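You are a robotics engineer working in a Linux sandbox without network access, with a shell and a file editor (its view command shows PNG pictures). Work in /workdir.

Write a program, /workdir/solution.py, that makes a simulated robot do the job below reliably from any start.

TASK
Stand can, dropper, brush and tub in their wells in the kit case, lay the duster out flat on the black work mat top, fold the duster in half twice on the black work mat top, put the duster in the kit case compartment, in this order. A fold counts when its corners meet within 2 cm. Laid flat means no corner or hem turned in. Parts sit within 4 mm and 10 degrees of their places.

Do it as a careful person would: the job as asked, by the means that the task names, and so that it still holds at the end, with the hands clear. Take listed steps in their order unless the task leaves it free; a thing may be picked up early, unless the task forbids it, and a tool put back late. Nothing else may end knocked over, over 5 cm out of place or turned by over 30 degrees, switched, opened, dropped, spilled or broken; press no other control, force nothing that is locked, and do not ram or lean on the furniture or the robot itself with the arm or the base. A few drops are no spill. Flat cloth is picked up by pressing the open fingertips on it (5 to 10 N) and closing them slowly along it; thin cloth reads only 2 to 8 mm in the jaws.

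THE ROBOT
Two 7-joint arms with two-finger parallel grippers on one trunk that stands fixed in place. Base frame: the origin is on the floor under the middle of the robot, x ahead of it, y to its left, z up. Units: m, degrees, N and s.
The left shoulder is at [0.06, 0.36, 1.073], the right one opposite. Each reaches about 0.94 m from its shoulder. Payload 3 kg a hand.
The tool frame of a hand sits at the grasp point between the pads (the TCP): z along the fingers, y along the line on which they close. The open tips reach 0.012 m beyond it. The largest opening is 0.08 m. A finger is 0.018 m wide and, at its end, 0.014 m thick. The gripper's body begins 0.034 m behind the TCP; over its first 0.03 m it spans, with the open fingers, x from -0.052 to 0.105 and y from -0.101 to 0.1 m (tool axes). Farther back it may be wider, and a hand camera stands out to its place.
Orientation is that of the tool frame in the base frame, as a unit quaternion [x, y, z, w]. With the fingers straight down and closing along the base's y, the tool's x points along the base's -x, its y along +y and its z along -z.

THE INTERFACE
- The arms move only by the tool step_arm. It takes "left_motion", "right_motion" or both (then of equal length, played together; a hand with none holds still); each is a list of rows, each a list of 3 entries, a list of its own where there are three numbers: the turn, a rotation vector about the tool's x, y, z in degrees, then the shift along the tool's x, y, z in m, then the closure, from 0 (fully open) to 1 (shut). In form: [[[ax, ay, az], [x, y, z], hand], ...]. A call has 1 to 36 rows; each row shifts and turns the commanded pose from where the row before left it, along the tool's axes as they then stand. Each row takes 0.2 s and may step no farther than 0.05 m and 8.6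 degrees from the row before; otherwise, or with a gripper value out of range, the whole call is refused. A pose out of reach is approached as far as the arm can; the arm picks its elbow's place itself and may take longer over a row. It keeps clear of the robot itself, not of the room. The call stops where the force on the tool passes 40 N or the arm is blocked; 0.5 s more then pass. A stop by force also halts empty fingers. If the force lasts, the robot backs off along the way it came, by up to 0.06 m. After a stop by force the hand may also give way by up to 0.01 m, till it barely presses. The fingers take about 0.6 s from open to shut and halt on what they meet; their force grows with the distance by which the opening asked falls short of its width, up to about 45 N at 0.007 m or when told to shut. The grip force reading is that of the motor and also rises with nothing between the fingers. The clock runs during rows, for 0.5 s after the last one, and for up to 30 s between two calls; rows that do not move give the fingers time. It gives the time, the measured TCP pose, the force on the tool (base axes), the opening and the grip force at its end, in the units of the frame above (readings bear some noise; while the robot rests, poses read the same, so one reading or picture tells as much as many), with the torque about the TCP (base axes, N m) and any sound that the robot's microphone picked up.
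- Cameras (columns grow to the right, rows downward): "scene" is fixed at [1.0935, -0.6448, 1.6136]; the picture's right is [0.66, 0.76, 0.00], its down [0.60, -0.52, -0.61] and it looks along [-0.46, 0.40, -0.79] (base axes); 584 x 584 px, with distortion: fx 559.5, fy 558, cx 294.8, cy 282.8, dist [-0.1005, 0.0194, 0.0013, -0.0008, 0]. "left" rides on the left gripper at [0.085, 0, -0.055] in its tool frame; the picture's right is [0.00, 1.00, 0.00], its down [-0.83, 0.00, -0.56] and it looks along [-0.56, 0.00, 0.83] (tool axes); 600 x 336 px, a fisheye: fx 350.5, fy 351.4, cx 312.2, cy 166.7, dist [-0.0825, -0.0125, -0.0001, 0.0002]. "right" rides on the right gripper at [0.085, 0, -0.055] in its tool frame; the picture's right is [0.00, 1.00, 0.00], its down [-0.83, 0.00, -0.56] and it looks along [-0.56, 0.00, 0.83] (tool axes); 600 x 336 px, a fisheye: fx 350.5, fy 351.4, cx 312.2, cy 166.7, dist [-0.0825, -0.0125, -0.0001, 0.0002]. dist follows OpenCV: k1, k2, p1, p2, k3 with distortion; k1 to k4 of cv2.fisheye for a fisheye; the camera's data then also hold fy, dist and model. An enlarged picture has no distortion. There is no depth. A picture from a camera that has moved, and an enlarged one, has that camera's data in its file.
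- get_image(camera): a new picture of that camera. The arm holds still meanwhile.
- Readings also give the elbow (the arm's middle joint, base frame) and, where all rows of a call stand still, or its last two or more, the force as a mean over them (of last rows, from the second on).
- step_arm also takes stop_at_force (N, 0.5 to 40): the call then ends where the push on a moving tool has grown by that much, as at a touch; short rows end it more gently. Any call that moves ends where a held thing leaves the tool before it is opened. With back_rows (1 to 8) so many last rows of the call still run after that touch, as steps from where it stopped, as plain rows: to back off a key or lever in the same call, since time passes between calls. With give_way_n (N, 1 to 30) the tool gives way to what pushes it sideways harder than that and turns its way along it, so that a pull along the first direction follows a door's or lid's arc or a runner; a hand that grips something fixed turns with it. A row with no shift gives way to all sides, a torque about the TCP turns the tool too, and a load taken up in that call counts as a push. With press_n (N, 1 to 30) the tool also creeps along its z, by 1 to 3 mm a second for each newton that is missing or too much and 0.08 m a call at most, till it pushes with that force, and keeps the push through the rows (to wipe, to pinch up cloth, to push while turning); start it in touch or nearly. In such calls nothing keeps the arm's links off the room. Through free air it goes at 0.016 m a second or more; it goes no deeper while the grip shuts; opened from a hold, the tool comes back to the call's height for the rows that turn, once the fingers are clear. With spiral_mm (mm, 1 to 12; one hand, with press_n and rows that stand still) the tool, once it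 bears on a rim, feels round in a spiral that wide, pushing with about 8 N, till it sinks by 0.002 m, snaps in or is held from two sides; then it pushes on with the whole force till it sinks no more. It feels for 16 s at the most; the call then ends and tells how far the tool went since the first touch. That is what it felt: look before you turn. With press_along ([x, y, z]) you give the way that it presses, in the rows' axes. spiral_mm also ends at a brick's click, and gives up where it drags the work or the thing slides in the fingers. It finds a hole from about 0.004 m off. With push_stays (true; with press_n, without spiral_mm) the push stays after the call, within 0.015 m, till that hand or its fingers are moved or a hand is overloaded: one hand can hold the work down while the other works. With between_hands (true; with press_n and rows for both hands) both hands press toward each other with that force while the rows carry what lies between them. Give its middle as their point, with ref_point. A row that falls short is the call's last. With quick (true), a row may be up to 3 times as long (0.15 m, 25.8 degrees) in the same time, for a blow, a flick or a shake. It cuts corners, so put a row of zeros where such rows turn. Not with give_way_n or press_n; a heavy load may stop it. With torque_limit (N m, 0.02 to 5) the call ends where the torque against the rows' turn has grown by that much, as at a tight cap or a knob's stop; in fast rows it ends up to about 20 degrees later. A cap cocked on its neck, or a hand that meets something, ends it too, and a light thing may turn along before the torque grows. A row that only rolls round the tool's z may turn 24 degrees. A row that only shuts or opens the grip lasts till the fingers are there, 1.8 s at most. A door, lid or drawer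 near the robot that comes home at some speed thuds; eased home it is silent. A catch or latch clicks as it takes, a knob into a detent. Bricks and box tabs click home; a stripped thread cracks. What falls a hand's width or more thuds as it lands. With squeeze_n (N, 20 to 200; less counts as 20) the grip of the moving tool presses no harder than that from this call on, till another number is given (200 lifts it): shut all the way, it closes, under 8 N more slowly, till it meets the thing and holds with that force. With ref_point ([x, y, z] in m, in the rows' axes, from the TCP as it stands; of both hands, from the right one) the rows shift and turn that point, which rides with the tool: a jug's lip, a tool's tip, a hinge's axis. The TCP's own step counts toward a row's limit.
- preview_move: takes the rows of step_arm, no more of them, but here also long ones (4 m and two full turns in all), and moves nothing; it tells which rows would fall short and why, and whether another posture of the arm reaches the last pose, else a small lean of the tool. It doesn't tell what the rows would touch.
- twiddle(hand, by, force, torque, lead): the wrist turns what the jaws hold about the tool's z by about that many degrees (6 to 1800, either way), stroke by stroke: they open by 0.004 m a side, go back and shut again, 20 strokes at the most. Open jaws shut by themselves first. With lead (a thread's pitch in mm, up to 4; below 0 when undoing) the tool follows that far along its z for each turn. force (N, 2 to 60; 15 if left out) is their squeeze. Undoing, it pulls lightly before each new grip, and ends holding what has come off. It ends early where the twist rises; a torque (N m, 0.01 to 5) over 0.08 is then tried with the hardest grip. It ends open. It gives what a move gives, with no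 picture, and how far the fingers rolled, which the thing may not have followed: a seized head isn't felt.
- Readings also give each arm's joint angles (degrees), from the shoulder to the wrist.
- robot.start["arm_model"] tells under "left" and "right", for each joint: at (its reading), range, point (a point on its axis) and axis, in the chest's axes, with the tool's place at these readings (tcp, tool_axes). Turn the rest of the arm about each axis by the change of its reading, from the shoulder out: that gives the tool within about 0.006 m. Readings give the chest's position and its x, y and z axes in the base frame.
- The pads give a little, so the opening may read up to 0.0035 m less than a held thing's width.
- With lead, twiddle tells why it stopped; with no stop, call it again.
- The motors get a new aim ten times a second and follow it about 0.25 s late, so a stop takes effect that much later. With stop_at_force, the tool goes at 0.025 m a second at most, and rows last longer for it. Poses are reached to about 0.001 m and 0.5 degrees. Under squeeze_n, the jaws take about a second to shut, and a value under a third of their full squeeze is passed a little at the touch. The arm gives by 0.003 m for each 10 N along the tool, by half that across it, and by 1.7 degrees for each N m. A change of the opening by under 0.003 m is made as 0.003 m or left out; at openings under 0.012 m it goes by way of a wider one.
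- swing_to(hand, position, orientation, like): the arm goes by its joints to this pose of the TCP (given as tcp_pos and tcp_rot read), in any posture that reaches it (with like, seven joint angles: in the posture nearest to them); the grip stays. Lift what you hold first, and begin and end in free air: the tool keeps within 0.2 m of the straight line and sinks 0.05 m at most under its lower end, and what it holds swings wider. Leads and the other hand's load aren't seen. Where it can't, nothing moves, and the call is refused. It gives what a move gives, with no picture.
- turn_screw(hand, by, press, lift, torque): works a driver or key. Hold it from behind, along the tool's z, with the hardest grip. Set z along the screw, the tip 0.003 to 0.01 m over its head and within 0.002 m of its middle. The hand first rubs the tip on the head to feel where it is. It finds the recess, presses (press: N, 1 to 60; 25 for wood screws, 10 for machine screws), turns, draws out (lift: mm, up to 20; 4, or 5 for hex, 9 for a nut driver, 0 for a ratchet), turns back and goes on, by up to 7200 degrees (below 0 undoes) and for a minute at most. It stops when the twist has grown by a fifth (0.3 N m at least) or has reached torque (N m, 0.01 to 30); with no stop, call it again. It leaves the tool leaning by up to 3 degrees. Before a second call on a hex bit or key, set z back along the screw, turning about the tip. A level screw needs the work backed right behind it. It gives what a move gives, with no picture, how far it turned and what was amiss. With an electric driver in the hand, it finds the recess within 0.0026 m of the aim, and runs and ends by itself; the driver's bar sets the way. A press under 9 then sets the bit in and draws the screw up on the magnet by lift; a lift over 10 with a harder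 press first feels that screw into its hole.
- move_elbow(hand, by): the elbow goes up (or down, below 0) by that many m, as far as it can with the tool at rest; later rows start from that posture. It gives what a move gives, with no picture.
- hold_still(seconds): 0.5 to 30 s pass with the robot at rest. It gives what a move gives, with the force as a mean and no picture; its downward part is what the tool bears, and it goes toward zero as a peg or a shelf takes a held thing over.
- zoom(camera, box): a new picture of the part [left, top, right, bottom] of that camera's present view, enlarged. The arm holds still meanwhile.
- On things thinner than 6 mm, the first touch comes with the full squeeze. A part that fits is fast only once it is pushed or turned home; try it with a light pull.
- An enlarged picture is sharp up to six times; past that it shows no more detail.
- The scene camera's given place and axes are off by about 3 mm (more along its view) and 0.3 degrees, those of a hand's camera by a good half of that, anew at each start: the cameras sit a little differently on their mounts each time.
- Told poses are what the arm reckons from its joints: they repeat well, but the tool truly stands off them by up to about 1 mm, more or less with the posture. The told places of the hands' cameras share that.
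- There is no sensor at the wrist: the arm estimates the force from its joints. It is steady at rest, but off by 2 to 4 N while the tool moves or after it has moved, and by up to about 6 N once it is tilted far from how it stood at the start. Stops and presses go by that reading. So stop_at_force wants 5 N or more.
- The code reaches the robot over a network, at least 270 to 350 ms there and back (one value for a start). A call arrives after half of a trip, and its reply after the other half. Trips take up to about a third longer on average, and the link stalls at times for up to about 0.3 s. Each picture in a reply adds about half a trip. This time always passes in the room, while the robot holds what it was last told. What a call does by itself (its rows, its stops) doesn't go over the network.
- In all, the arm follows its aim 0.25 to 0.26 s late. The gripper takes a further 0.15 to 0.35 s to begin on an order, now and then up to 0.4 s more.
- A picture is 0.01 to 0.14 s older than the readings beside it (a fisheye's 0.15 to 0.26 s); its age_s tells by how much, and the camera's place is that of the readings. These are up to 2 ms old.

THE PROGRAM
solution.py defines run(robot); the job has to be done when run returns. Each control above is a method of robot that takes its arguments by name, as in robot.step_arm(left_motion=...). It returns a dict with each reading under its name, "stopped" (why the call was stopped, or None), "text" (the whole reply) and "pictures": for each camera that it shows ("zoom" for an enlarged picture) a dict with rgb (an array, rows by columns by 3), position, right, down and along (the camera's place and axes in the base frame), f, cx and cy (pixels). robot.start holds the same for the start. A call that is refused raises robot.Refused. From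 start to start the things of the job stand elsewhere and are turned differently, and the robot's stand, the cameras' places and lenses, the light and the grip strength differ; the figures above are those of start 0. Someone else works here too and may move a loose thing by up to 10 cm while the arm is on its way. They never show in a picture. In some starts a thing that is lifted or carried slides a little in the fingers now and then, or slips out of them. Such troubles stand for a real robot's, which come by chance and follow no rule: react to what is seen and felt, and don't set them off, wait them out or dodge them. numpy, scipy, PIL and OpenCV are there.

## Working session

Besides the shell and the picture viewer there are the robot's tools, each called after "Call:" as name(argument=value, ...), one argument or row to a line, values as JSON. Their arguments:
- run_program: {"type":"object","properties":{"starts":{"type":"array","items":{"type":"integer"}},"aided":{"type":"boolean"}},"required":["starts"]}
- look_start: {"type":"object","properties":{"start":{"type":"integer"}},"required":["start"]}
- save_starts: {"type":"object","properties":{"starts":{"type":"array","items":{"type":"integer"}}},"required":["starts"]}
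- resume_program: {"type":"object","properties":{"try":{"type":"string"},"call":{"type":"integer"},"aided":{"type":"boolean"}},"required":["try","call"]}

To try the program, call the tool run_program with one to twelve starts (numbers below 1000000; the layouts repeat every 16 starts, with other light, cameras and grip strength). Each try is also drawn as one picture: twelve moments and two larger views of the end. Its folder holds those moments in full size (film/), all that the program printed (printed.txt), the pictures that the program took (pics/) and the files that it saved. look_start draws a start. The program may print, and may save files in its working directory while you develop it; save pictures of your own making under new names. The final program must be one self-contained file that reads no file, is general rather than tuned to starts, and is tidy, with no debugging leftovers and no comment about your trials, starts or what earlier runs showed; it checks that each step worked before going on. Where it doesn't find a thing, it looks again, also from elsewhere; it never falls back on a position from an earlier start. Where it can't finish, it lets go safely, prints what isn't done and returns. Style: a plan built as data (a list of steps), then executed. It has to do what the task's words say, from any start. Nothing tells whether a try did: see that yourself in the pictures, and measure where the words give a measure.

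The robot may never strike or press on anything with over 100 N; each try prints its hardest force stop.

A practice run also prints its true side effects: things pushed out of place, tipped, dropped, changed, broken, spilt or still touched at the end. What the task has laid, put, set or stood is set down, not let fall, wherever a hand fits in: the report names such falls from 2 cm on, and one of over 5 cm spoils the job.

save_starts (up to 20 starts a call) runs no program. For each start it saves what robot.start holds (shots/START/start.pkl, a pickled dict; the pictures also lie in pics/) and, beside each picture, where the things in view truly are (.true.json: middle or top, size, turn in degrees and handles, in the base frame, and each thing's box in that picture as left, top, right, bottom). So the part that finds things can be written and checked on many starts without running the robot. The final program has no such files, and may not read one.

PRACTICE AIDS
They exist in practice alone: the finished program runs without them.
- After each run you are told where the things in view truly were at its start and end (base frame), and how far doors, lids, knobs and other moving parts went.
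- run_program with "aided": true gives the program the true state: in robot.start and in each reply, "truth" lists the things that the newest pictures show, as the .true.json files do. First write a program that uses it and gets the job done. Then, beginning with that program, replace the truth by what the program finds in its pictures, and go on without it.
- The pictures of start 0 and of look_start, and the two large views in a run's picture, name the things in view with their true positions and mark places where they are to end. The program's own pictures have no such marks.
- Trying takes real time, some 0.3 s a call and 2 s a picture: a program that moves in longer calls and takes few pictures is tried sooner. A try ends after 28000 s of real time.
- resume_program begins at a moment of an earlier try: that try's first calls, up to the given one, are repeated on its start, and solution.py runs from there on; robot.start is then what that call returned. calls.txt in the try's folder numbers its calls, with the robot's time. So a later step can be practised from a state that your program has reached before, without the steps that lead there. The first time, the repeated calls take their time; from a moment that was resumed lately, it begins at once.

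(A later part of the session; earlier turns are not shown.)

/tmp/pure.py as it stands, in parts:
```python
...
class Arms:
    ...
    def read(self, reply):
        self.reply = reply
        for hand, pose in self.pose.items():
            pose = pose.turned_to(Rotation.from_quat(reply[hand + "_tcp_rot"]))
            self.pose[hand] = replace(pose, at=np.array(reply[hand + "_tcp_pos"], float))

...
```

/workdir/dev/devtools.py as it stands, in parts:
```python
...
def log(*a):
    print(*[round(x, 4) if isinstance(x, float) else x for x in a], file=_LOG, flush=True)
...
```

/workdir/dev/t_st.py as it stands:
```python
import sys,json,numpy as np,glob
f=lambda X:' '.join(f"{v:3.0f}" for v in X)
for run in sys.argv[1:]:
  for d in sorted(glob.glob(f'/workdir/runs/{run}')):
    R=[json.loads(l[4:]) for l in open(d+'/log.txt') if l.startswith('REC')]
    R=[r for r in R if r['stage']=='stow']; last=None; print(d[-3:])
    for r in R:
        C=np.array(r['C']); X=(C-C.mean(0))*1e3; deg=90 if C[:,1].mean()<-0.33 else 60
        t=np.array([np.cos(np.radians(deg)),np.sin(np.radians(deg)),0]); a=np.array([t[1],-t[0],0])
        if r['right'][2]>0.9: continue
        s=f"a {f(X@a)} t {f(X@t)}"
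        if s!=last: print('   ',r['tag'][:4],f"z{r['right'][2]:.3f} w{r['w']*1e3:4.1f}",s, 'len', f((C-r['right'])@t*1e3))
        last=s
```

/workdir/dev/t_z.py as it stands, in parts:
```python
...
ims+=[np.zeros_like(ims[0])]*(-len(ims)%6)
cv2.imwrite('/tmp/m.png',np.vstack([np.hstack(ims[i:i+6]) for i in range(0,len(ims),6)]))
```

```bash
cd /workdir; python3 dev/t_f9.py '101_*'; python3 dev/t_st.py '101_start258' '101_start263' 101_start264 101_start259 101_start261 101_start265; sed -n '/===== stand the tub/,$p' runs/101_start257/log.txt | sed -E 's/J\[[^]]*\]//g' | cut -c1-200 | head -50; sed -n '/class Parts/,$p' src/40_parts.py
```

```text
258 lift S   4 dt   0 | z 66.6 65.7 pre  18 | f2 a   1  -8   3   5 t   3   3 -11   5 = 18 | end a  -3 -11  -3  17 t   3   9  -2  -9 = 34 z   3   5   1   1 11.0
259 lift S  -1 dt  12 | z 66.0 65.9 pre  24 | f2 a  -5  -5   8   2 t   7  -3 -13   9 = 24 | end a  -6  -7   5   7 t  -0   3   1  -3 = 15 z   4   3   1   1 11.4
260 lift S   4 dt   0 | z 67.5 65.4 pre  13 | f2 a   2  -7  -1   5 t   4   2  -8   2 = 12 | end a   2  -6  -4   7 t  -0  -0   2  -1 = 13 z   2   3   1   1 7.6
261 lift S   2 dt   1 | z 66.3 65.3 pre  14 | f2 a   1  -9   1   6 t   3   2  -7   2 = 15 | end a  -1  -7   1   6 t  -1   2   0  -1 = 13 z   3   3   1   1 9.4
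262 lift S   9 dt   1 | z 66.3 66.5 pre  25 | f2 a   2 -12   0   9 t   2   3 -10   5 = 21 | end a  -1 -10   3   6 t   2  -0  -5   3 = 16 z   2   3   1   1 3.3
263 lift S  -1 dt  -1 | z 65.7 64.6 pre  11 | f2 a  -3  -2   1   4 t   2   2  -7   3 = 10 | end a  -3  -7  -1  12 t  -2  10  -0  -7 = 26 z   4   5   1   1 8.6
264 lift S  -1 dt   4 | z 67.4 66.3 pre  15 | f2 a   1  -7  -1   7 t   2   3  -9   4 = 15 | end a   2  -9  -3  11 t  -4  11  -1  -6 = 27 z   3   6   1   1 7.9
265 lift S   3 dt   2 | z 68.0 66.5 pre  15 | f2 a   2  -8   1   6 t   4   1  -9   4 = 15 | end a   0  -7  -1   6 t  -3   5   3  -6 = 17 z   2   4   1   1 10.0
266 lift S   0 dt   5 | z 66.5 64.8 pre  14 | f2 a   0  -5  -0   5 t   2  -1  -7   5 = 13 | end a  -1  -6  -3   8 t  -2   4   1  -3 = 15 z   2   3   1   1 3.6
267 lift S   5 dt   5 | z 66.5 65.5 pre  16 | f2 a  -0 -10   3   7 t   3   1  -7   4 = 17 | end a  -2  -7   3   4 t  -0   4  -2  -1 = 12 z   3   3   1   2 7.6
258
    play z0.782 w37.2 a   1  -8   3   5 t   3   3 -11   5 len 121 122 108 124
    play z0.755 w11.0 a   0  -7   2   6 t   3   4 -11   4 len 108 109  93 108
    play z0.766 w 3.7 a  -3 -12  -3  16 t   3   9  -2  -9 len 111 118 106  99
    play z0.865 w29.7 a  -3 -11  -3  17 t   3   9  -2  -9 len 134 140 129 122
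263
    play z0.781 w36.6 a  -3  -2   1   4 t   2   2  -7   3 len 113 114 105 114
    play z0.757 w 8.6 a  -3  -2   1   3 t   2   3  -7   2 len  96  97  87  96
    play z0.767 w 3.5 a  -3  -8  -2  12 t  -3  10  -0  -7 len 113 126 116 109
    play z0.864 w29.5 a  -3  -7  -1  12 t  -2  10  -0  -7 len 131 143 133 126
264
    play z0.781 w37.4 a   1  -7  -1   7 t   2   3  -9   4 len 119 119 108 120
    play z0.758 w 7.9 a   1  -7  -1   8 t   3   3 -10   3 len 101 101  89 102
    play z0.765 w 7.6 a   2 -10  -3  11 t  -4  12  -2  -7 len 114 129 116 111
    play z0.864 w30.1 a   2  -9  -3  11 t  -4  11  -1  -6 len 134 149 137 132
259
    play z0.782 w36.6 a  -5  -5   8   2 t   7  -3 -13   9 len 120 110 101 123
    play z0.759 w36.6 a  -6  -5   8   3 t   7  -3 -13   9 len 120 110 100 122
    play z0.757 w11.4 a  -5  -6   8   3 t   8  -2 -14   8 len 106  96  85 107
    play z0.765 w11.0 a  -5  -6   6   6 t  -0   1  -1   0 len 112 113 111 112
    play z0.865 w30.0 a  -6  -7   5   7 t  -0   3   1  -3 len 131 134 132 128
261
    play z0.781 w36.7 a   1  -9   1   6 t   3   2  -7   2 len 116 115 106 116
    play z0.759 w36.7 a   1  -8   2   5 t   3   2  -7   2 len 116 115 105 115
    play z0.757 w 9.4 a   1  -9   2   6 t   3   2  -8   2 len  95  94  84  93
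    play z0.766 w 3.6 a  -1  -6   1   5 t  -1   1  -1   0 len 110 112 110 111
    play z0.865 w30.0 a  -1  -7   1   6 t  -1   2   0  -1 len 129 132 130 129
265
    play z0.783 w37.1 a   2  -8   1   6 t   4   1  -9   4 len 121 119 109 121
    play z0.757 w10.0 a   2  -8  -0   6 t   4   1  -8   3 len 104 101  92 103
    play z0.765 w 9.5 a   1  -7  -1   7 t  -4   5   2  -3 len 110 118 115 111
    play z0.865 w29.5 a   0  -7  -1   6 t  -3   5   3  -6 len 131 139 137 128
===== stand the tub in its well call 76
#77 preview_move r8
#78 t=134.9 real=187 r5   | r [0.8721,-0.3654,0.8956] F[0.7,-0.2,-2.7] w0.065 g0.2  R-0.13 T0.13
#79 get_image camera=right
#80 zoom camera=right,box=[225, 0, 397, 172]
    fit_part tub [ 0.9421 -0.3537  0.74  ] [-0.  -0.1] 0.92 err [ 0.1  2.2 -0.7] tilt 0
    fit_part tub [ 0.9424 -0.3536  0.7399] [-0.2 -0.3] 0.93 err [ 0.2  2.3 -0.8] tilt 0
#81 t=137.4 real=192 r2   | r [0.8895,-0.3628,0.8737] F[0.9,-1.8,-1.9] w0.065 g0.0  R0.05 T-0.02
#82 t=141.8 real=196 r18,stop_at_force=7   | r [0.9418,-0.3537,0.806] F[1.0,-0.3,-1.2] w0.065 g0.1  R0.03 T0.05
#83 t=143.5 real=199 r1   | r [0.9424,-0.3541,0.8053] F[1.0,0.4,-1.4] w0.0019 g0.1  R0.05 T0.08
TROUBLE the tub is not in the jaws
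===== recover stand the tub in its well call 83
#84 hold_still seconds=1.0
#85 t=146.6 real=201 r1   | r [0.9425,-0.3541,0.8055] F[0.9,0.3,-1.3] w0.0099 g0.1  R0.05 T0.08
#86 t=149.2 real=203 r8   | r [0.8725,-0.3663,0.8964] F[1.6,-1.6,-2.8] w0.0099 g0.0  R0.05 T0.12
#87 t=152.3 real=206 r9   | r [0.6347,-0.5136,1.1166] F[0.1,0.0,-1.3] w0.0802 g0.1  R-0.07 T0.09
#88 zoom camera=right,box=[156, 0, 468, 311]
    follow_case Frame(origin=array([ 0.847, -0.515]), yaw=0.018953397269563327)
#89 t=155.2 real=211 r5   | r [0.759,-0.514,0.9653] F[-0.5,-1.0,-1.7] w0.0802 g0.1  R-0.09 T-0.01
#90 zoom camera=right,box=[154, 0, 466, 311]
    fills_well can True
    fills_well dropper True
    fills_well brush True
    fills_well tub False
    fit_wells [ 0.8499 -0.5132] 0.03 1.0
    fit_part can [ 0.8503 -0.4419  0.7429] [-0.3  0.2] 0.92 err [ 1.1  1.3 -1.1] tilt 0
    sits_at can True
    fit_part dropper [ 0.8509 -0.4862  0.7428] [-0.9 -0. ] 0.93 err [ 1.4  1.8 -1.2] tilt 0
    sits_at dropper True
    fit_part brush [ 0.851  -0.5275  0.7426] [-0.3 -0.1] 0.81 err [ 1.8  1.4 -1.4] tilt 0
    sits_at brush True
===== stand the tub in its well call 90
#91 t=159.5 real=216 r13   | r [0.8,-0.178,1.0565] F[0.1,-0.7,-0.3] w0.0802 g0.2  R0.22 T-0.34
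#92 zoom camera=right,box=[68, 0, 374, 306]
    find_fallen_part tub 1
#93 zoom camera=right,box=[246, 0, 553, 306]
    fit_part tub [ 0.9932 -0.3472  0.74  ] [-0.1  0.1] 0.95 err [-0.9  2.8 -0.7] tilt 0
    fit_part tub [ 0.9933 -0.3473  0.74  ] [-0.3  0.1] 0.94 err [-0.9  2.8 -0.7] tilt 0
    fit_part tub [ 0.9622 -0.3011  0.7643] [ 27.2 -50.4] 0.36 err [-13.6  15.1 -15.1] tilt 0
    fit_part tub [ 0.9622 -0.3011  0.7628] [ 27.9 -50.1] 0.33 err [-13.1  15.4 -15.7] tilt 0
    fit_part tub [ 0.9988 -0.3581  0.7563] [-18.2  43.7] 0.41 err [-7.4 21.1 -1.2] tilt 0
    fit_part tub [ 0.9993 -0.3587  0.7553] [-17.5  43.3] 0.4 err [-6.4 20.3 -1.5] tilt 0
    find_fallen_part tub 1 [ 0.9933 -0.3473  0.74  ] [-0.0052  0.0024  1.    ] err [-0.9  2.8 -0.7] tilt 0
#94 t=164.2 real=224 r5   | r [0.903,-0.293,0.9691] F[0.4,-0.8,-0.4] w0.0802 g0.2  R11.73 T-0.02
#95 zoom camera=right,box=[196, 15, 428, 248]
#96 t=169.3 real=230 r19   | r [0.9047,-0.4003,0.9695] F[0.3,-1.2,-1.8] w0.0802 g0.1  R-12.04 T-0.01
#97 zoom camera=right,box=[196, 10, 430, 244]
    fit_part tub [ 0.9944 -0.3475  0.7396] [-0.3  0. ] 0.91 err [ 0.2  2.5 -1.1] tilt 0
    fit_part tub [ 0.9948 -0.3475  0.7396] [-0.7  0. ] 0.91 err [ 0.3  2.5 -1.1] tilt 0
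    fit_part tub [ 0.996  -0.3594  0.7663] [-26.4  11.4] 0.23 err [-15.6  -1.8  20.5] tilt 0
class Parts:
    """Finds the parts and stands them in their wells with the right hand."""

    def __init__(self, bench):
        self.bench, self.arms, self.eyes = bench, bench.arms, bench.eyes
        self.spots = {}         # foot and axis of each part
        self.seated = []
        self.unsure = set()     # parts that may have fallen over
        self.in_hand = None
        self.hold = None        # foot and axis, in the tool frame, of the part in the hand

    def well(self, part):
        return self.bench.case.to_base(0, part.well_y, CASE_FLOOR_Z)

    def is_seated(self, part):
        return part in self.seated

    def loose(self):
        return [part for part in PARTS if part not in self.seated]

    def obstacles(self, but):
        spots = {**self.spots, **{part: (self.well(part), UP) for part in self.seated}}
        return np.concatenate([case_skin(self.bench.case)]
                              + [part_skin(part, *spot) for part, spot in spots.items() if part is not but])

    def note(self, view, parts, around, reach):
        """Note those of the parts that a picture shows near a place, and return them."""
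        ground, found = self.bench.ground(around, reach), []
        for part in parts:
            known = self.spots.get(part)
            spot = (find_fallen_part if known is None and part in self.unsure else find_part)([view], part, ground)
            if spot:
                found.append(part)
                if known is None or np.linalg.norm(spot[0] - known[0]) > 0.008:
                    self.spots[part] = spot
        return found

    def survey(self, wanted):
        """Look from several sides till all loose parts are found, and farther off till the wanted one is."""
        self.spots = {}
        for k, (x, y, yaw, tilt) in enumerate(LOOKOUTS):
            middle = self.bench.case.to_base(x, y, TABLE_Z + 0.03)
            self.bench.travel("right", looking_at(middle, 0.42, yaw, tilt * heading(yaw)[:2]))
            for side in (-0.11, 0.11):
                missing = [part for part in self.loose() if part not in self.spots]
                if not missing or k > 2 and wanted not in missing:
                    return
                self.note(self.eyes.zoom("right", middle + side * heading(yaw + 90), 0.19), missing, middle, 0.35)
            if len(self.spots) == len(self.loose()):
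                return
        if wanted not in self.spots:
            self.unsure.add(wanted)
            raise Trouble(f"the {wanted.name} is not to be seen")

    def goals(self, part):
        """Where to take a part, and by which heights and tilts: to its well; else to the mat, upright or lying handily."""
        rest, top = self.bench.mat.to_base(*REST, MAT_Z), [part.grip_height]
        return [((self.well(part), UP), product(top, TILTS)), ((rest, UP), product(top, TILTS + (-35, -50, -58))),
                ((rest + part.radius * UP, heading(130)), product(top + [0.04, 0.02], (90, 75, 60, 105, 120)))]

    def plan_grip(self, part, goals):
        """The pose that takes a part, the one that puts it down with that grip, and its foot and axis there; or None."""
        obstacles = self.obstacles(part)
        for goal, holds in goals:
            options = []
            for height, tilt in holds:
                picks, places = (sorted(((rate_grip(pose, obstacles), pose) for pose in
                                         grips(*spot, height, tilt, part.grip_width + slack)), key=lambda rated: -rated[0])[:3]
                                 for spot, slack in ((self.spots[part], 0.018), (goal, 0.008)))
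                options += [(min(a, b) + 0.2 * (a + b) - 0.00004 * min(abs(tilt), abs(tilt - 90)), pick, place)
                            for a, pick in picks for b, place in places if a > 0.001 and b > 0.002]
            for _, pick, place in sorted(options, key=lambda option: -option[0])[:12]:
                way = [*self.bench.way_to("right", backed_off(pick)), pick, pick.shifted(0.07 * UP),
                       place.shifted(0.07 * UP), place, backed_off(place)]
                if self.arms.can_follow("right", way):
                    return pick, place.opened(0), goal
        return None

    def drag(self, part, point, way):
        """Draw a lying part along under the shut fingertips; tells whether the hand had room for that."""
        obstacles, away = self.obstacles(part), unit((point - SHOULDERS["right"])[:2])
        tips = point + part.radius * UP - 0.008 * unit(way)

        def rating(pose):
            return min(rate_grip(pose.shifted(share * way), obstacles) for share in (0, 1))

        poses = (Pose(tips, yaw, tilt * away) for tilt in (0, 20, 35, 48, 58) for yaw in range(-130, 200, 10))
        pose = max((pose.shifted(-0.012 * pose.pointing) for pose in poses), key=rating)
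        if rating(pose) < 0.003:
            return False
        del self.spots[part]
        self.bench.travel("right", backed_off(pose.shifted(0.016 * UP)))
        self.arms.move({"right": [pose.shifted(0.016 * UP)]}, step=0.005, stop_at_force=7)
        self.arms.play({"right": [pose.shifted(-0.004 * UP)]}, step=0.002, stop_at_force=5)
        self.arms.play({"right": [self.arms.pose["right"].shifted(way)]}, step=0.003, press_n=5,
                       press_along=pose.turn.inv().apply(-UP).tolist())
        self.arms.move({"right": [self.arms.pose["right"].shifted(0.02 * UP)]}, step=0.005)
        return True

    def work_free(self, part):
        """Draw a lying part nearer if it is far off, else roll it to where it has more room; tells whether it did."""
        foot, axis = self.spots[part]
        ends = [foot + axis * part.height * share for share in (0.15, 0.55)]
        nearest = min(ends, key=lambda end: np.linalg.norm(end - SHOULDERS["right"]))
        homeward = (SHOULDERS["right"] - nearest) * [1, 1, 0]
        if np.linalg.norm(homeward) > 0.75:
            return self.drag(part, nearest, (0.036 + 0.05 * abs(unit(homeward) @ axis) ** 4) * unit(homeward))
        middle, across, others = np.mean(ends, 0), 0.036 * unit(np.cross(UP, axis)), cKDTree(self.obstacles(part))
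        return self.drag(part, middle, max((across, -across), key=lambda way: others.query(middle + way)[0]))

    def look_closely(self, part):
        """Measure a part that may have fallen from two sides; from a third where it is hidden."""
        foot, axis = self.spots[part]
        middle, views = foot + axis * part.height / 2, []
        space = np.reshape([grid(middle[:2] - 0.07, middle[:2] + 0.07, 0.003, z)
                            for z in np.arange(TABLE_Z, CASE_RIM_Z + 0.004, 0.004)], (-1, 3))
        for yaw in (-70, 70, 0):
            views.append(self.bench.look_at(middle, 0.3, yaw, 0.1))
            for earlier in views[:-1]:
                spot = find_fallen_part([earlier, views[-1]], part, space, (90, *range(-30, 70, 15)))
                if spot:
                    self.spots[part] = spot
                    return
        if not stands(axis):        # a standing part is measured again from before its grip
            del self.spots[part]

    def look_from_grip(self, part, pick):
        """Measure a standing part from before its grip; returns the grip, or None if things are not as planned."""
        self.bench.travel("right", backed_off(pick))
        before = dict(self.spots)
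        if part in self.note(self.eyes.look("right"), [other for other in before if stands(before[other][1])], pick.at, 0.16):
            foot, axis = self.spots[part]
            view = self.eyes.zoom("right", foot + axis * part.height / 2, 0.65 * part.height)
            for shift, lean in ((0.01, 0.01), (0.003, 0.05)):
                foot, axis, quality = fit_part([view], part, foot, axis, (shift, shift, 0.0005), lean)
            if quality > 0.5:
                self.spots[part] = (foot, axis)
                pick = replace(pick, at=grip_point(foot, axis, part.grip_height))
                undisturbed = all(self.spots[other] is spot for other, spot in before.items() if other is not part)
                roomy = undisturbed or rate_grip(pick, self.obstacles(part)) > 0.004
                return pick if roomy and np.linalg.norm(foot - before[part][0]) < 0.012 else None
            self.unsure.add(part)
        del self.spots[part]
        return None

    def line_up(self, part, goals):
        """Find a part and bring the hand before it; returns what `plan_grip` does."""
        for _ in range(6):
            if part not in self.spots:
                self.survey(part)
            if part in self.unsure:
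                self.look_closely(part)
            if part not in self.spots:
                continue
            plan, standing = self.plan_grip(part, goals(part)), stands(self.spots[part][1])
            if plan is None:
                if standing or not self.work_free(part):
                    return None
            elif not standing:
                self.bench.travel("right", backed_off(plan[0]))
                return plan
            elif pick := self.look_from_grip(part, plan[0]):
                return pick, *plan[1:]
        raise Trouble(f"the {part.name} cannot be made out")

    def held(self, pose, hold):
        """Foot and axis, in the base frame, of a part that a hand at a pose holds."""
        return pose.at + pose.turn.apply(hold[0]), pose.turn.apply(hold[1])

    def measure_held(self, part, hold, slips=(0,)):
        """The held part's foot and axis in the tool frame, from an earlier measure and likely slips; None if unseen."""
        pose = self.arms.pose["right"]
        foot, axis = self.held(pose, hold)
        view = self.eyes.zoom("right", foot + axis * part.grip_height * 0.45, 0.6 * part.grip_height + 0.015)
        fits = [fit_part([view], part, foot - axis * slip, axis, (0.004, 0.004, 0.006), 0.1, (0, part.grip_height - 0.012))
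                for slip in slips]
        foot, axis, quality = max(fits, key=lambda fit: fit[2] + 0.04 * (fit is fits[0]))
        return pose.turn.inv().apply([foot - pose.at, axis]) if quality > 0.5 else None

    def take(self, part, pick):
        """Grip a part. Returns by how much the camera misjudges its foot and axis in the jaws."""
        arms = self.arms
        foot, axis = self.spots.pop(part)
        self.unsure.add(part)
        arms.move({"right": [pick.toward(backed_off(pick), 0.75)]}, step=0.02)
        arms.move({"right": [pick]}, step=0.005, stop_at_force=7)
        arms.move({"right": [pick.opened(0)]})
        if abs(arms.width("right") - part.grip_width) > 0.007:
            raise Trouble(f"the {part.name} is not in the jaws")
        pose = arms.pose["right"]
        self.in_hand, self.hold = part, pose.turn.inv().apply([foot - pose.at, axis])
        self.hold[0, 1] = -self.hold[1, 1] * part.grip_height       # the jaws centre it
        seen = self.measure_held(part, self.hold)
        return np.zeros((2, 3)) if seen is None else seen - self.hold

    def carry(self, part, goal):
        """Carry the part in the hand to a pose, no higher than needed: straight, or round the wells."""
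        start, obstacles = self.arms.pose["right"], self.obstacles(part)
        nearest, aside = cKDTree(obstacles), -0.07 * heading(self.bench.case.yaw)

        def clear(way):
            poses = [a.toward(b, share) for a, b in zip(way, way[1:]) for share in np.linspace(0, 1, 13)]
            skin = np.concatenate([part_skin(part, *self.held(pose, self.hold)) for pose in poses])
            return skin[:, 2].min() > MAT_Z + 0.012 and nearest.query(skin)[0].min() > 0.014 and all(
                clearance(pose, obstacles) > 0.012 for pose in poses)

        ways = ([pose.raised_to(z) for pose in (start, *via, goal)]
                for z in np.arange(max(start.at[2], goal.at[2]), 1.0, 0.01)
                for via in ([], [goal.shifted(aside)], [start.shifted(aside), goal.shifted(aside)]))
        way = next(filter(clear, ways), [start.raised_to(1.0), goal.raised_to(1.0)])
        self.arms.move({"right": [*way, goal]}, step=0.03)

    def seat(self, foot, axis):
        """The pose, turned as little as may be, that brings the held part to a foot and an axis."""
        pose = self.arms.pose["right"]
        pose = pose.tipped(pose.turn.apply(self.hold[1]), axis)
        return replace(pose, at=foot - pose.turn.apply(self.hold[0]))

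    def refit_case(self, view):
        """Follow a small shift of the case by the rims of its empty wells; tells whether they were found."""
        known = self.bench.case
        for shift, enough in [(np.zeros(3), 0.3)] + [(0.009 * heading(a), 0.55) for a in range(0, 360, 60)]:
            case, _, on_rim = fit_wells([view], replace(known, origin=known.origin + shift[:2]), self.loose(),
                                        self.eyes.mount["right"])
            if on_rim > enough and abs(case.yaw - known.yaw) < 4:
                self.bench.case = case
                return True
        return False

    def tap_into_well(self, seat):
        """Let the held part down to its seat; where it meets the rim, try again a little to the side."""
        arms = self.arms
        arms.move({"right": [seat.shifted((WELL_DEPTH + 0.02) * UP)]}, step=0.02)
        for offset in TAPS:
            aim, now = seat.shifted(offset), arms.pose["right"]
            over = aim.shifted((WELL_DEPTH + 0.006) * UP)
            arms.move({"right": [now.raised_to(max(over.at[2], now.at[2])), over]}, step=0.02)
            if not arms.play({"right": [aim.shifted((WELL_DEPTH - 0.009) * UP)]}, step=0.002, stop_at_force=7):
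                arms.play({"right": [aim.shifted(-0.006 * UP)]}, step=0.003, stop_at_force=7)
            if arms.pose["right"].at[2] < seat.at[2] + 0.009:
                return True
        arms.move({"right": [seat.shifted((WELL_DEPTH + 0.035) * UP)]})
        return False

    def lower_into_well(self, part, misjudged):
        """Line the held part up with its well by sight, and let it down till it stands on the well's floor."""
        seen = self.measure_held(part, self.hold + misjudged, (0, 0.005, 0.01, -0.005))
        if seen is not None and (np.linalg.norm(seen - misjudged - self.hold, axis=1) > (0.003, 0.04)).any():
            self.hold = seen - misjudged        # it has slid in the jaws
        view = self.eyes.look("right")
        in_sight = view.shows([self.well(other) + WELL_DEPTH * UP for other in self.loose() if other is not part] or
                              [self.well(part) + WELL_DEPTH * UP], border=25).mean()
        if not self.refit_case(view) and in_sight > 0.6:
            raise Trouble("the wells are not where they were")
        if not self.tap_into_well(self.seat(self.well(part), UP)):
            raise Trouble(f"the {part.name} does not go into its well")

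    def set_down(self, part, place, goal):
        """Carry the held part to the mat and lower it there."""
        self.carry(part, place.shifted(0.02 * UP))
        self.arms.play({"right": [self.seat(*goal).shifted(rise * UP) for rise in (0.015, -0.008)]},
                       step=0.002, stop_at_force=6)
        self.let_go()
        self.spots[part] = goal

    def let_go(self):
        self.in_hand = None
        opened = self.arms.pose["right"].opened(self.arms.width("right") + 0.01)
        self.arms.move({"right": [opened]})
        self.arms.play({"right": [backed_off(opened)]}, step=0.015)

    def check_wells(self):
        """Look at the row of wells and note which parts sit in theirs."""
        middle = self.bench.case.to_base(0, 0, CASE_BLOCK_Z + 0.03)
        self.bench.travel("right", looking_at(middle, 0.27, self.bench.case.yaw, (15, 0)))
        view = self.eyes.zoom("right", middle, 0.12)
        empty = [part for part in PARTS if not fills_well(view, part, self.well(part))]
        self.seated = [part for part in PARTS if part not in empty]
        if empty:
            self.refit_case(view)
        self.seated = [part for part in self.seated if sits_at(view, part, self.well(part))]

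    def make_room(self, part):
        """Take the loose part that is nearest to a hemmed-in one away to the mat."""
        def room(point, but):
            return min((np.linalg.norm(foot - point) for other, (foot, _) in self.spots.items() if other is not but), default=1)

        def sidings(other):
            place = max((self.bench.mat.to_base(*xy, MAT_Z) for xy in SIDINGS), key=partial(room, but=other))
            return [((place, UP), product([other.grip_height], TILTS)),
                    ((place + other.radius * UP, heading(130)), product([0.04], (90, 75, 105)))]

        here = grip_point(*self.spots[part], part.grip_height)
        gaps = {other: np.linalg.norm((foot - here)[:2]) for other, (foot, _) in self.spots.items() if other is not part}
        for other in sorted((other for other in gaps if gaps[other] < 0.16), key=gaps.get):
            if plan := self.line_up(other, sidings):
                self.take(other, plan[0])
                self.set_down(other, *plan[1:])
                return
        self.spots = {}
        raise Trouble(f"there is no room to take the {part.name}")

    def stand(self, part):
        """Take a part and stand it in its well, by way of the mat where no grip suits both ends."""
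        for _ in range(7):
            plan = self.line_up(part, self.goals)
            if plan is None:
                self.make_room(part)
                continue
            pick, place, goal = plan
            misjudged = self.take(part, pick)
            if np.allclose(goal[0], self.well(part)):
                self.carry(part, place.shifted(0.06 * UP))
                self.lower_into_well(part, misjudged)
                self.let_go()
                self.check_wells()
                return
            self.set_down(part, place, goal)

    def recover(self):
        """After a mishap: set down what the hand still holds, and find the case again."""
        self.arms.read(self.arms.robot.hold_still(seconds=1.0))
        part, pose = self.in_hand, self.arms.pose["right"]
        if part and self.arms.width("right") > 0.005:
            axis, rest = self.held(pose, self.hold)[1], self.bench.mat.to_base(*REST, MAT_Z)
            goal = (rest, UP) if axis[2] > 0.5 else (rest + part.radius * UP, unit(axis * [1, 1, 0]))
            self.set_down(part, self.seat(*goal), goal)
        else:
            self.spots, self.unsure = {}, set(PARTS)
            self.let_go()
        self.bench.look_at_case()
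        self.check_wells()
```

```bash
cd /workdir; cat > dev/t_n.py <<'E'
import sys,glob,json,re,numpy as np
for run in sys.argv[1:]:
  rows=[]
  for d in sorted(glob.glob(f'/workdir/runs/{run}')):
    L=open(d+'/log.txt').read().splitlines()
    I=[k for k,x in enumerate(L) if '===== fold the duster again' in x]
    for n,i in enumerate(I):
        J=[x for x in L[:i] if 'JUDGE' in x][-1]; T=eval(J[J.index('{'):]); Q=np.array(T['corners']); C=np.array(T['own_corners'])
        seg=L[i:(I[n+1] if n+1<len(I) else None)]
        P=next((x for x in seg if 'stop_at_force' in x and '| l' in x),None)
        if not P: continue
        l,r=[np.array(eval(m)) for m in re.findall(r'\| [lr] (\[[^\]]*\])',P)]
        t=np.array([np.cos(1.22),np.sin(1.22),0]); a=np.array([t[1],-t[0],0])
        top,bot=C[(C-C.mean(0))@t>0].mean(0),C[(C-C.mean(0))@t<0].mean(0); t=(top-bot)*[1,1,0]; t/=np.linalg.norm(t); a=np.array([t[1],-t[0],0])
        cl=Q[np.argsort(Q@a)[:2]].mean(0); op=(top+bot)/2
        R=[json.loads(x[4:]) for x in seg if x.startswith('REC')]; lf=[x for x in R if x['tag']=='lift']; e=[x for x in R if x.get('aim')==4]
        S=sk=np.nan
        if lf: c=np.array(lf[0]['C']); u=np.array(lf[0]['right'])-lf[0]['left']; u/=np.linalg.norm(u); S=(c[[0,3]].mean(0)-c[[1,2]].mean(0))@u*1e3
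        if e: A=np.array(e[0]['C'])@[.866,-.5,0]; sk=(A[0]+A[3]-A[1]-A[2])/2*1e3
        row=[(l-cl)@t*1e3,(r-op)@t*1e3,(op-cl)@t*1e3,(r-l)@t*1e3,(l-cl)@a*1e3,S,sk]; rows.append(row)
        print(d[-3:],n,'left t %5.1f right t %5.1f shear %5.1f r-l %5.1f left inset %5.1f | S %5.1f skew %5.1f'%tuple(row))
  print('median',np.nanmedian(rows,0).round(1))
E
python3 dev/t_n.py '098_*' '099_*' '101_*'
```

```text
224 0 left t   0.8 right t   1.0 shear   3.6 r-l   3.8 left inset  14.8 | S   0.7 skew   3.3
225 0 left t  -0.6 right t  -0.8 shear   3.6 r-l   3.4 left inset  14.2 | S  16.6 skew  20.8
226 0 left t   1.2 right t   0.8 shear   3.7 r-l   3.2 left inset  10.6 | S  -5.8 skew  -2.3
227 0 left t   0.7 right t   0.4 shear   4.3 r-l   4.1 left inset  13.6 | S  -0.7 skew   2.0
228 0 left t   1.4 right t  -0.4 shear   4.4 r-l   2.6 left inset  15.0 | S   nan skew   nan
228 1 left t   1.9 right t  -0.9 shear   5.1 r-l   2.4 left inset  21.7 | S  -2.9 skew  -4.7
229 0 left t   1.5 right t  -0.4 shear   3.4 r-l   1.6 left inset  15.0 | S  -2.6 skew  -1.0
230 0 left t  -0.6 right t  -2.4 shear   4.2 r-l   2.3 left inset  14.5 | S  11.5 skew  16.0
231 0 left t   1.8 right t   2.2 shear   3.8 r-l   4.2 left inset  11.4 | S   4.2 skew   1.8
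232 0 left t   0.8 right t  -0.4 shear   5.1 r-l   3.9 left inset  14.9 | S  -2.0 skew   4.1
233 0 left t   1.6 right t   0.9 shear   4.2 r-l   3.5 left inset  14.6 | S   3.8 skew  11.5
234 0 left t   1.6 right t  -0.1 shear   4.9 r-l   3.2 left inset  13.4 | S   3.8 skew  12.1
237 0 left t   2.1 right t   2.4 shear   3.4 r-l   3.7 left inset  10.9 | S   9.2 skew  31.5
median [ 1.4 -0.1  4.2  3.4 14.5  2.2  3.7]
241 0 left t   1.4 right t   2.3 shear   4.6 r-l   5.5 left inset  18.1 | S  -1.7 skew   0.3
243 0 left t   2.6 right t   2.6 shear   2.9 r-l   2.9 left inset  18.4 | S   nan skew   nan
243 1 left t   3.4 right t   4.4 shear   1.7 r-l   2.7 left inset  14.2 | S   nan skew   nan
243 2 left t   1.7 right t   4.6 shear   0.6 r-l   3.4 left inset  16.8 | S  -0.1 skew   3.0
244 0 left t   3.5 right t   5.1 shear   3.8 r-l   5.4 left inset  14.3 | S  12.7 skew  10.0
245 0 left t   0.7 right t  -0.7 shear   4.3 r-l   2.9 left inset  18.7 | S  -0.6 skew   9.0
246 0 left t   2.0 right t   1.6 shear   4.5 r-l   4.1 left inset  20.1 | S -269.3 skew   nan
246 1 left t   1.9 right t   0.3 shear   3.3 r-l   1.8 left inset  29.2 | S   nan skew   nan
246 2 left t   2.0 right t   5.7 shear   4.4 r-l   8.1 left inset  21.4 | S   7.7 skew  -3.2
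247 0 left t   0.2 right t  -0.2 shear   3.4 r-l   3.1 left inset  19.5 | S   nan skew   nan
247 1 left t   0.2 right t  -2.3 shear   2.8 r-l   0.4 left inset  15.9 | S   nan skew   nan
247 2 left t   0.9 right t  -2.5 shear   3.4 r-l   0.0 left inset  17.7 | S  -5.8 skew   2.9
249 0 left t  -0.7 right t  -0.6 shear   3.7 r-l   3.7 left inset  18.6 | S  -2.7 skew   6.7
252 0 left t   1.2 right t   0.1 shear   4.2 r-l   3.1 left inset  18.9 | S  -2.2 skew   3.9
253 0 left t   0.9 right t   1.0 shear   3.4 r-l   3.6 left inset  15.7 | S  -2.3 skew   4.4
254 0 left t  -1.1 right t  -0.7 shear   3.0 r-l   3.4 left inset  16.0 | S  11.4 skew  16.1
255 0 left t   1.0 right t   0.4 shear   3.8 r-l   3.1 left inset  19.0 | S   nan skew   nan
255 1 left t  -0.1 right t   1.3 shear   4.3 r-l   5.7 left inset  18.4 | S  -2.5 skew  -1.6
median [ 1.1  0.7  3.5  3.3 18.4 -2.   3.9]
256 0 left t   0.6 right t  -1.8 shear   0.0 r-l  -2.3 left inset  20.4 | S  -5.7 skew   nan
258 0 left t   2.0 right t   1.3 shear   4.4 r-l   3.6 left inset  10.1 | S   3.6 skew   5.4
259 0 left t   1.3 right t  -2.4 shear   5.0 r-l   1.2 left inset  13.4 | S   5.7 skew   nan
259 1 left t   0.3 right t  -2.9 shear   7.2 r-l   4.0 left inset   3.6 | S   4.1 skew   nan
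259 2 left t   1.6 right t  -1.9 shear   6.2 r-l   2.7 left inset   0.8 | S  -1.2 skew  -3.0
260 0 left t   4.8 right t  -0.3 shear   3.2 r-l  -1.9 left inset  15.6 | S   4.5 skew   7.0
261 0 left t   4.2 right t   0.8 shear   4.6 r-l   1.2 left inset  13.8 | S   1.5 skew   7.3
262 0 left t   3.5 right t  -1.5 shear   4.4 r-l  -0.6 left inset  11.8 | S  19.6 skew   nan
262 1 left t   0.9 right t  -1.0 shear   6.2 r-l   4.3 left inset   0.8 | S   4.7 skew   nan
262 2 left t   2.5 right t  -2.1 shear   4.8 r-l   0.3 left inset   3.2 | S   8.9 skew   nan
262 3 left t   2.6 right t  -1.7 shear   6.6 r-l   2.3 left inset   7.6 | S   8.6 skew  11.2
263 0 left t   3.2 right t   1.0 shear   5.3 r-l   3.1 left inset  14.1 | S  -1.1 skew   0.8
264 0 left t   2.9 right t   1.3 shear   4.3 r-l   2.7 left inset  11.9 | S  -0.6 skew   7.5
265 0 left t   4.0 right t  -0.7 shear   3.9 r-l  -0.8 left inset  12.7 | S   3.3 skew   7.8
266 0 left t   2.7 right t  -2.7 shear   4.1 r-l  -1.3 left inset  13.8 | S   0.3 skew   4.9
267 0 left t   1.3 right t  -1.8 shear   3.8 r-l   0.8 left inset  15.0 | S   3.0 skew   nan
267 1 left t   0.8 right t  -1.7 shear   6.0 r-l   3.5 left inset   5.6 | S   6.1 skew   nan
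267 2 left t   2.9 right t  -1.5 shear   5.8 r-l   1.4 left inset   7.4 | S   4.7 skew   6.8
median [ 2.5 -1.6  4.7  1.3 11.9  3.9  6.9]
```

```bash
cd /workdir; python3 - <<'E'
import glob,cv2,numpy as np,json
def crop(f):
    im=cv2.imread(f); h=cv2.cvtColor(im,cv2.COLOR_BGR2HSV); m=((h[...,0]>17)&(h[...,0]<32)&(h[...,1]>130)).astype(np.uint8)
    n,l,st,c=cv2.connectedComponentsWithStats(m); k=1+st[1:,4].argmax(); x,y=c[k].astype(int); r=int(im.shape[0]*0.24)
    im=cv2.copyMakeBorder(im,r,r,r,r,0); return cv2.resize(im[y:y+2*r,x:x+2*r],(330,330),interpolation=cv2.INTER_CUBIC)
rows=[[],[]]; out=[]
for grp in ((258,263,264,259),(260,261,265,267)):
  a=[];b=[]
  for s in grp:
    z=sorted(glob.glob(f'/workdir/runs/101_start{s}/pics/*_zoom.png'))
    a.append(crop(z[-3])); b.append(crop(z[-2])); cv2.putText(a[-1],str(s),(5,20),0,0.7,(255,255,255),2)
  out+= [np.hstack(a),np.hstack(b)]
cv2.imwrite('/tmp/m.png',np.vstack(out))
E
sed -n '/===== stand the tub/,$p' runs/101_start257/log.txt | sed -E 's/J\[[^]]*\]//g' | cut -c1-200 | sed -n '51,75p'; sed -n '1,60p' src/40_parts.py; sed -n '1,75p' src/30_arms.py
```

```text
    fit_part tub [ 0.9974 -0.3584  0.765 ] [-26.2  10.4] 0.22 err [-14.2  -1.4  19.4] tilt 0
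    find_fallen_part tub 2 [ 0.9948 -0.3475  0.7396] [-0.0114  0.0008  0.9999] err [ 0.3  2.5 -1.1] tilt 0
TROUBLE there is no room to take the tub
===== recover stand the tub in its well call 97
#98 hold_still seconds=1.0
#99 t=175.7 real=239 r1   | r [0.9041,-0.4005,0.9691] F[0.7,-0.5,-1.2] w0.0802 g0.1  R-12.07 T0.02
#100 t=177.5 real=241 r4   | r [0.8875,-0.3999,1.014] F[0.1,-1.0,0.1] w0.0802 g0.1  R-12.08 T-0.01
#101 t=180.3 real=244 r10   | r [0.635,-0.5114,1.1173] F[-0.2,-1.0,0.0] w0.0802 g0.0  R-0.07 T-0.09
#102 zoom camera=right,box=[156, 0, 467, 311]
    follow_case Frame(origin=array([ 0.847, -0.515]), yaw=0.030199466577756188)
#103 t=183.3 real=248 r5   | r [0.7585,-0.515,0.9657] F[-1.1,-0.8,-2.3] w0.0802 g0.0  R0.07 T-0.11
#104 zoom camera=right,box=[155, 0, 466, 310]
    fills_well can True
    fills_well dropper True
    fills_well brush True
    fills_well tub False
    fit_wells [ 0.8499 -0.5131] 0.04 1.0
    fit_part can [ 0.8504 -0.4418  0.7431] [-0.4  0.2] 0.94 err [ 1.   1.4 -0.9] tilt 0
    sits_at can True
    fit_part dropper [ 0.851  -0.486   0.7429] [-0.9 -0. ] 0.94 err [ 1.4  2.  -1.1] tilt 0
    sits_at dropper True
    fit_part brush [ 0.8511 -0.5273  0.7426] [-0.4 -0.1] 0.81 err [ 1.9  1.6 -1.4] tilt 0
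    sits_at brush True
===== stand the tub in its well call 104
#105 t=187.7 real=254 r13   | r [0.7978,-0.1768,1.0546] F[-0.1,-1.5,-1.5] w0.0802 g0.0  R0.2 T-0.35


# ---------------------------------------------------------------- the bench

TRAVEL_Z = 0.93         # an empty hand passes over everything on the bench at this height
PARKED = {"left": Pose(np.array([0.45, 0.48, 1.05]), -45.0, opening=FULL_OPENING),
          "right": Pose(np.array([0.50, -0.45, 1.02]), 0.0, opening=FULL_OPENING)}


class Bench:
    """The robot at its bench, and where the case and the mat are."""

    def __init__(self, robot):
        self.arms = Arms(robot)
        self.eyes = Eyes(robot, self.arms)
        self.case = self.mat = None

    def has_bearings(self):
        return self.eyes.mount["right"] is not None

    def way_to(self, hand, pose):
        """The way of an empty hand to a pose, over everything."""
        return [end.raised_to(TRAVEL_Z) for end in (self.arms.pose[hand], pose) if end.at[2] < TRAVEL_Z] + [pose]

    def travel(self, hand, pose):
        self.arms.move({hand: self.way_to(hand, pose)}, step=0.048)

    def look_at(self, target, distance, yaw, radius):
        """An enlarged picture of a place from the right hand, which leans forward as far as the arm needs."""
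        poses = [looking_at(target, distance, yaw, (tilt, 0)) for tilt in (0, 10, 20, 30)]
        self.travel("right", next((pose for pose in poses if reach_left("right", pose) > 0.005), poses[-1]))
        return self.eyes.zoom("right", target, radius)

    def overviews(self):
        """Pictures of the whole bench, from one place after another."""
        for hand in SHOULDERS:
            self.travel(hand, PARKED[hand].shifted([-0.05, 0, 0]))
        yield self.eyes.look("scene")
        for y in (-0.5, -0.15):
            self.travel("right", looking_at([0.75, y, TABLE_Z], 0.5, 0))
            yield self.eyes.look("right")

    def seat_camera(self, case):
        """Look at the wells from four sides, which places the case and the right hand's camera; tells whether it did."""
        views = []
        for yaw, tilt, distance in ((90, 20, 0.28), (0, 0, 0.30), (0, 15, 0.22), (-90, 20, 0.26)):
            middle = case.to_base(0, 0, CASE_BLOCK_Z)
            self.travel("right", looking_at(middle, distance, yaw, (tilt, 0)))
            views.append(self.eyes.zoom("right", middle, 0.11 if views else 0.13))
            if len(views) == 1 and not (case := find_case(views[0])):
                return False
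        case, mount, on_rim = fit_wells(views, case)
        if on_rim > 0.6:
            self.case, self.eyes.mount["right"] = case, mount
        return self.has_bearings()

    def get_bearings(self):
        """Find the mat and the case: roughly from afar, then closely."""
        for view in self.overviews():
            case, self.mat = find_case(view), self.mat or find_mat(view)


# ---------------------------------------------------------------- the arms

class Trouble(Exception):
    """A step did not go as planned."""


DOWN = Rotation.from_quat([0, 1, 0, 0])
FULL_OPENING = 0.08
SHOULDERS = {"left": np.array([0.06, 0.36, 1.073]), "right": np.array([0.06, -0.36, 1.073])}
LENS = np.array([0.085, 0.0, -0.055])       # a hand camera's place in the tool frame


@dataclass(frozen=True, eq=False)
class Pose:
    """A hand's pose. At yaw 0 the jaws close along y; `lean` tilts the fingers toward +x and +y (degrees)."""
    at: np.ndarray
    yaw: float
    lean: tuple = (0.0, 0.0)
    opening: float = 0.0

    @property
    def turn(self):
        tilt = Rotation.from_rotvec(np.cross([*self.lean[:2], 0.0], UP), degrees=True)
        return tilt * Rotation.from_euler("z", self.yaw, degrees=True) * DOWN

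    @property
    def pointing(self):
        return self.turn.apply(UP)

    def turned_to(self, turn):
        """This pose with another orientation, its yaw counted on from the present one."""
        pointing = turn.apply(UP)
        lean = unit(pointing[:2]) * np.degrees(np.arccos(np.clip(-pointing[2], -1, 1)))
        extra = (turn.inv() * replace(self, lean=lean).turn).as_rotvec(degrees=True)[2]
        return replace(self, yaw=self.yaw + extra, lean=lean)

    def tipped(self, old, new):
        """This pose turned the shortest way that takes one direction to another."""
        return self.turned_to(Rotation.align_vectors([new], [old])[0] * self.turn)

    def shifted(self, by):
        return replace(self, at=self.at + np.asarray(by, float))

    def raised_to(self, z):
        return replace(self, at=np.r_[self.at[:2], z])

    def opened(self, opening):
        return replace(self, opening=opening)

    def toward(self, other, share):
        def mix(a, b):
            return np.add(a, share * np.subtract(b, a))
        return Pose(mix(self.at, other.at), mix(self.yaw, other.yaw), mix(self.lean[:2], other.lean[:2]),
                    mix(self.opening, other.opening))

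    def degrees_to(self, other):
        return np.linalg.norm([other.yaw - self.yaw, *np.subtract(other.lean[:2], self.lean[:2])])


def looking_at(target, distance, yaw, lean=(0.0, 0.0), opening=FULL_OPENING):
    """The pose whose camera has a target at that distance, in the part of its picture free of the fingers."""
    pose = Pose(np.asarray(target, float), yaw, lean, opening)
    sight = np.array([-np.sin(np.radians(28)), 0.0, np.cos(np.radians(28))])
    return pose.shifted(-pose.turn.apply(LENS + distance * sight))


def reach_left(hand, pose):
    """How much farther the arm could stretch at a pose."""
    pointing = pose.pointing
    to_shoulder = SHOULDERS[hand] - (pose.at - 0.207 * pointing)
    along = to_shoulder @ pointing
    return 0.708 - np.hypot(along, np.linalg.norm(to_shoulder - along * pointing) - 0.088)
```

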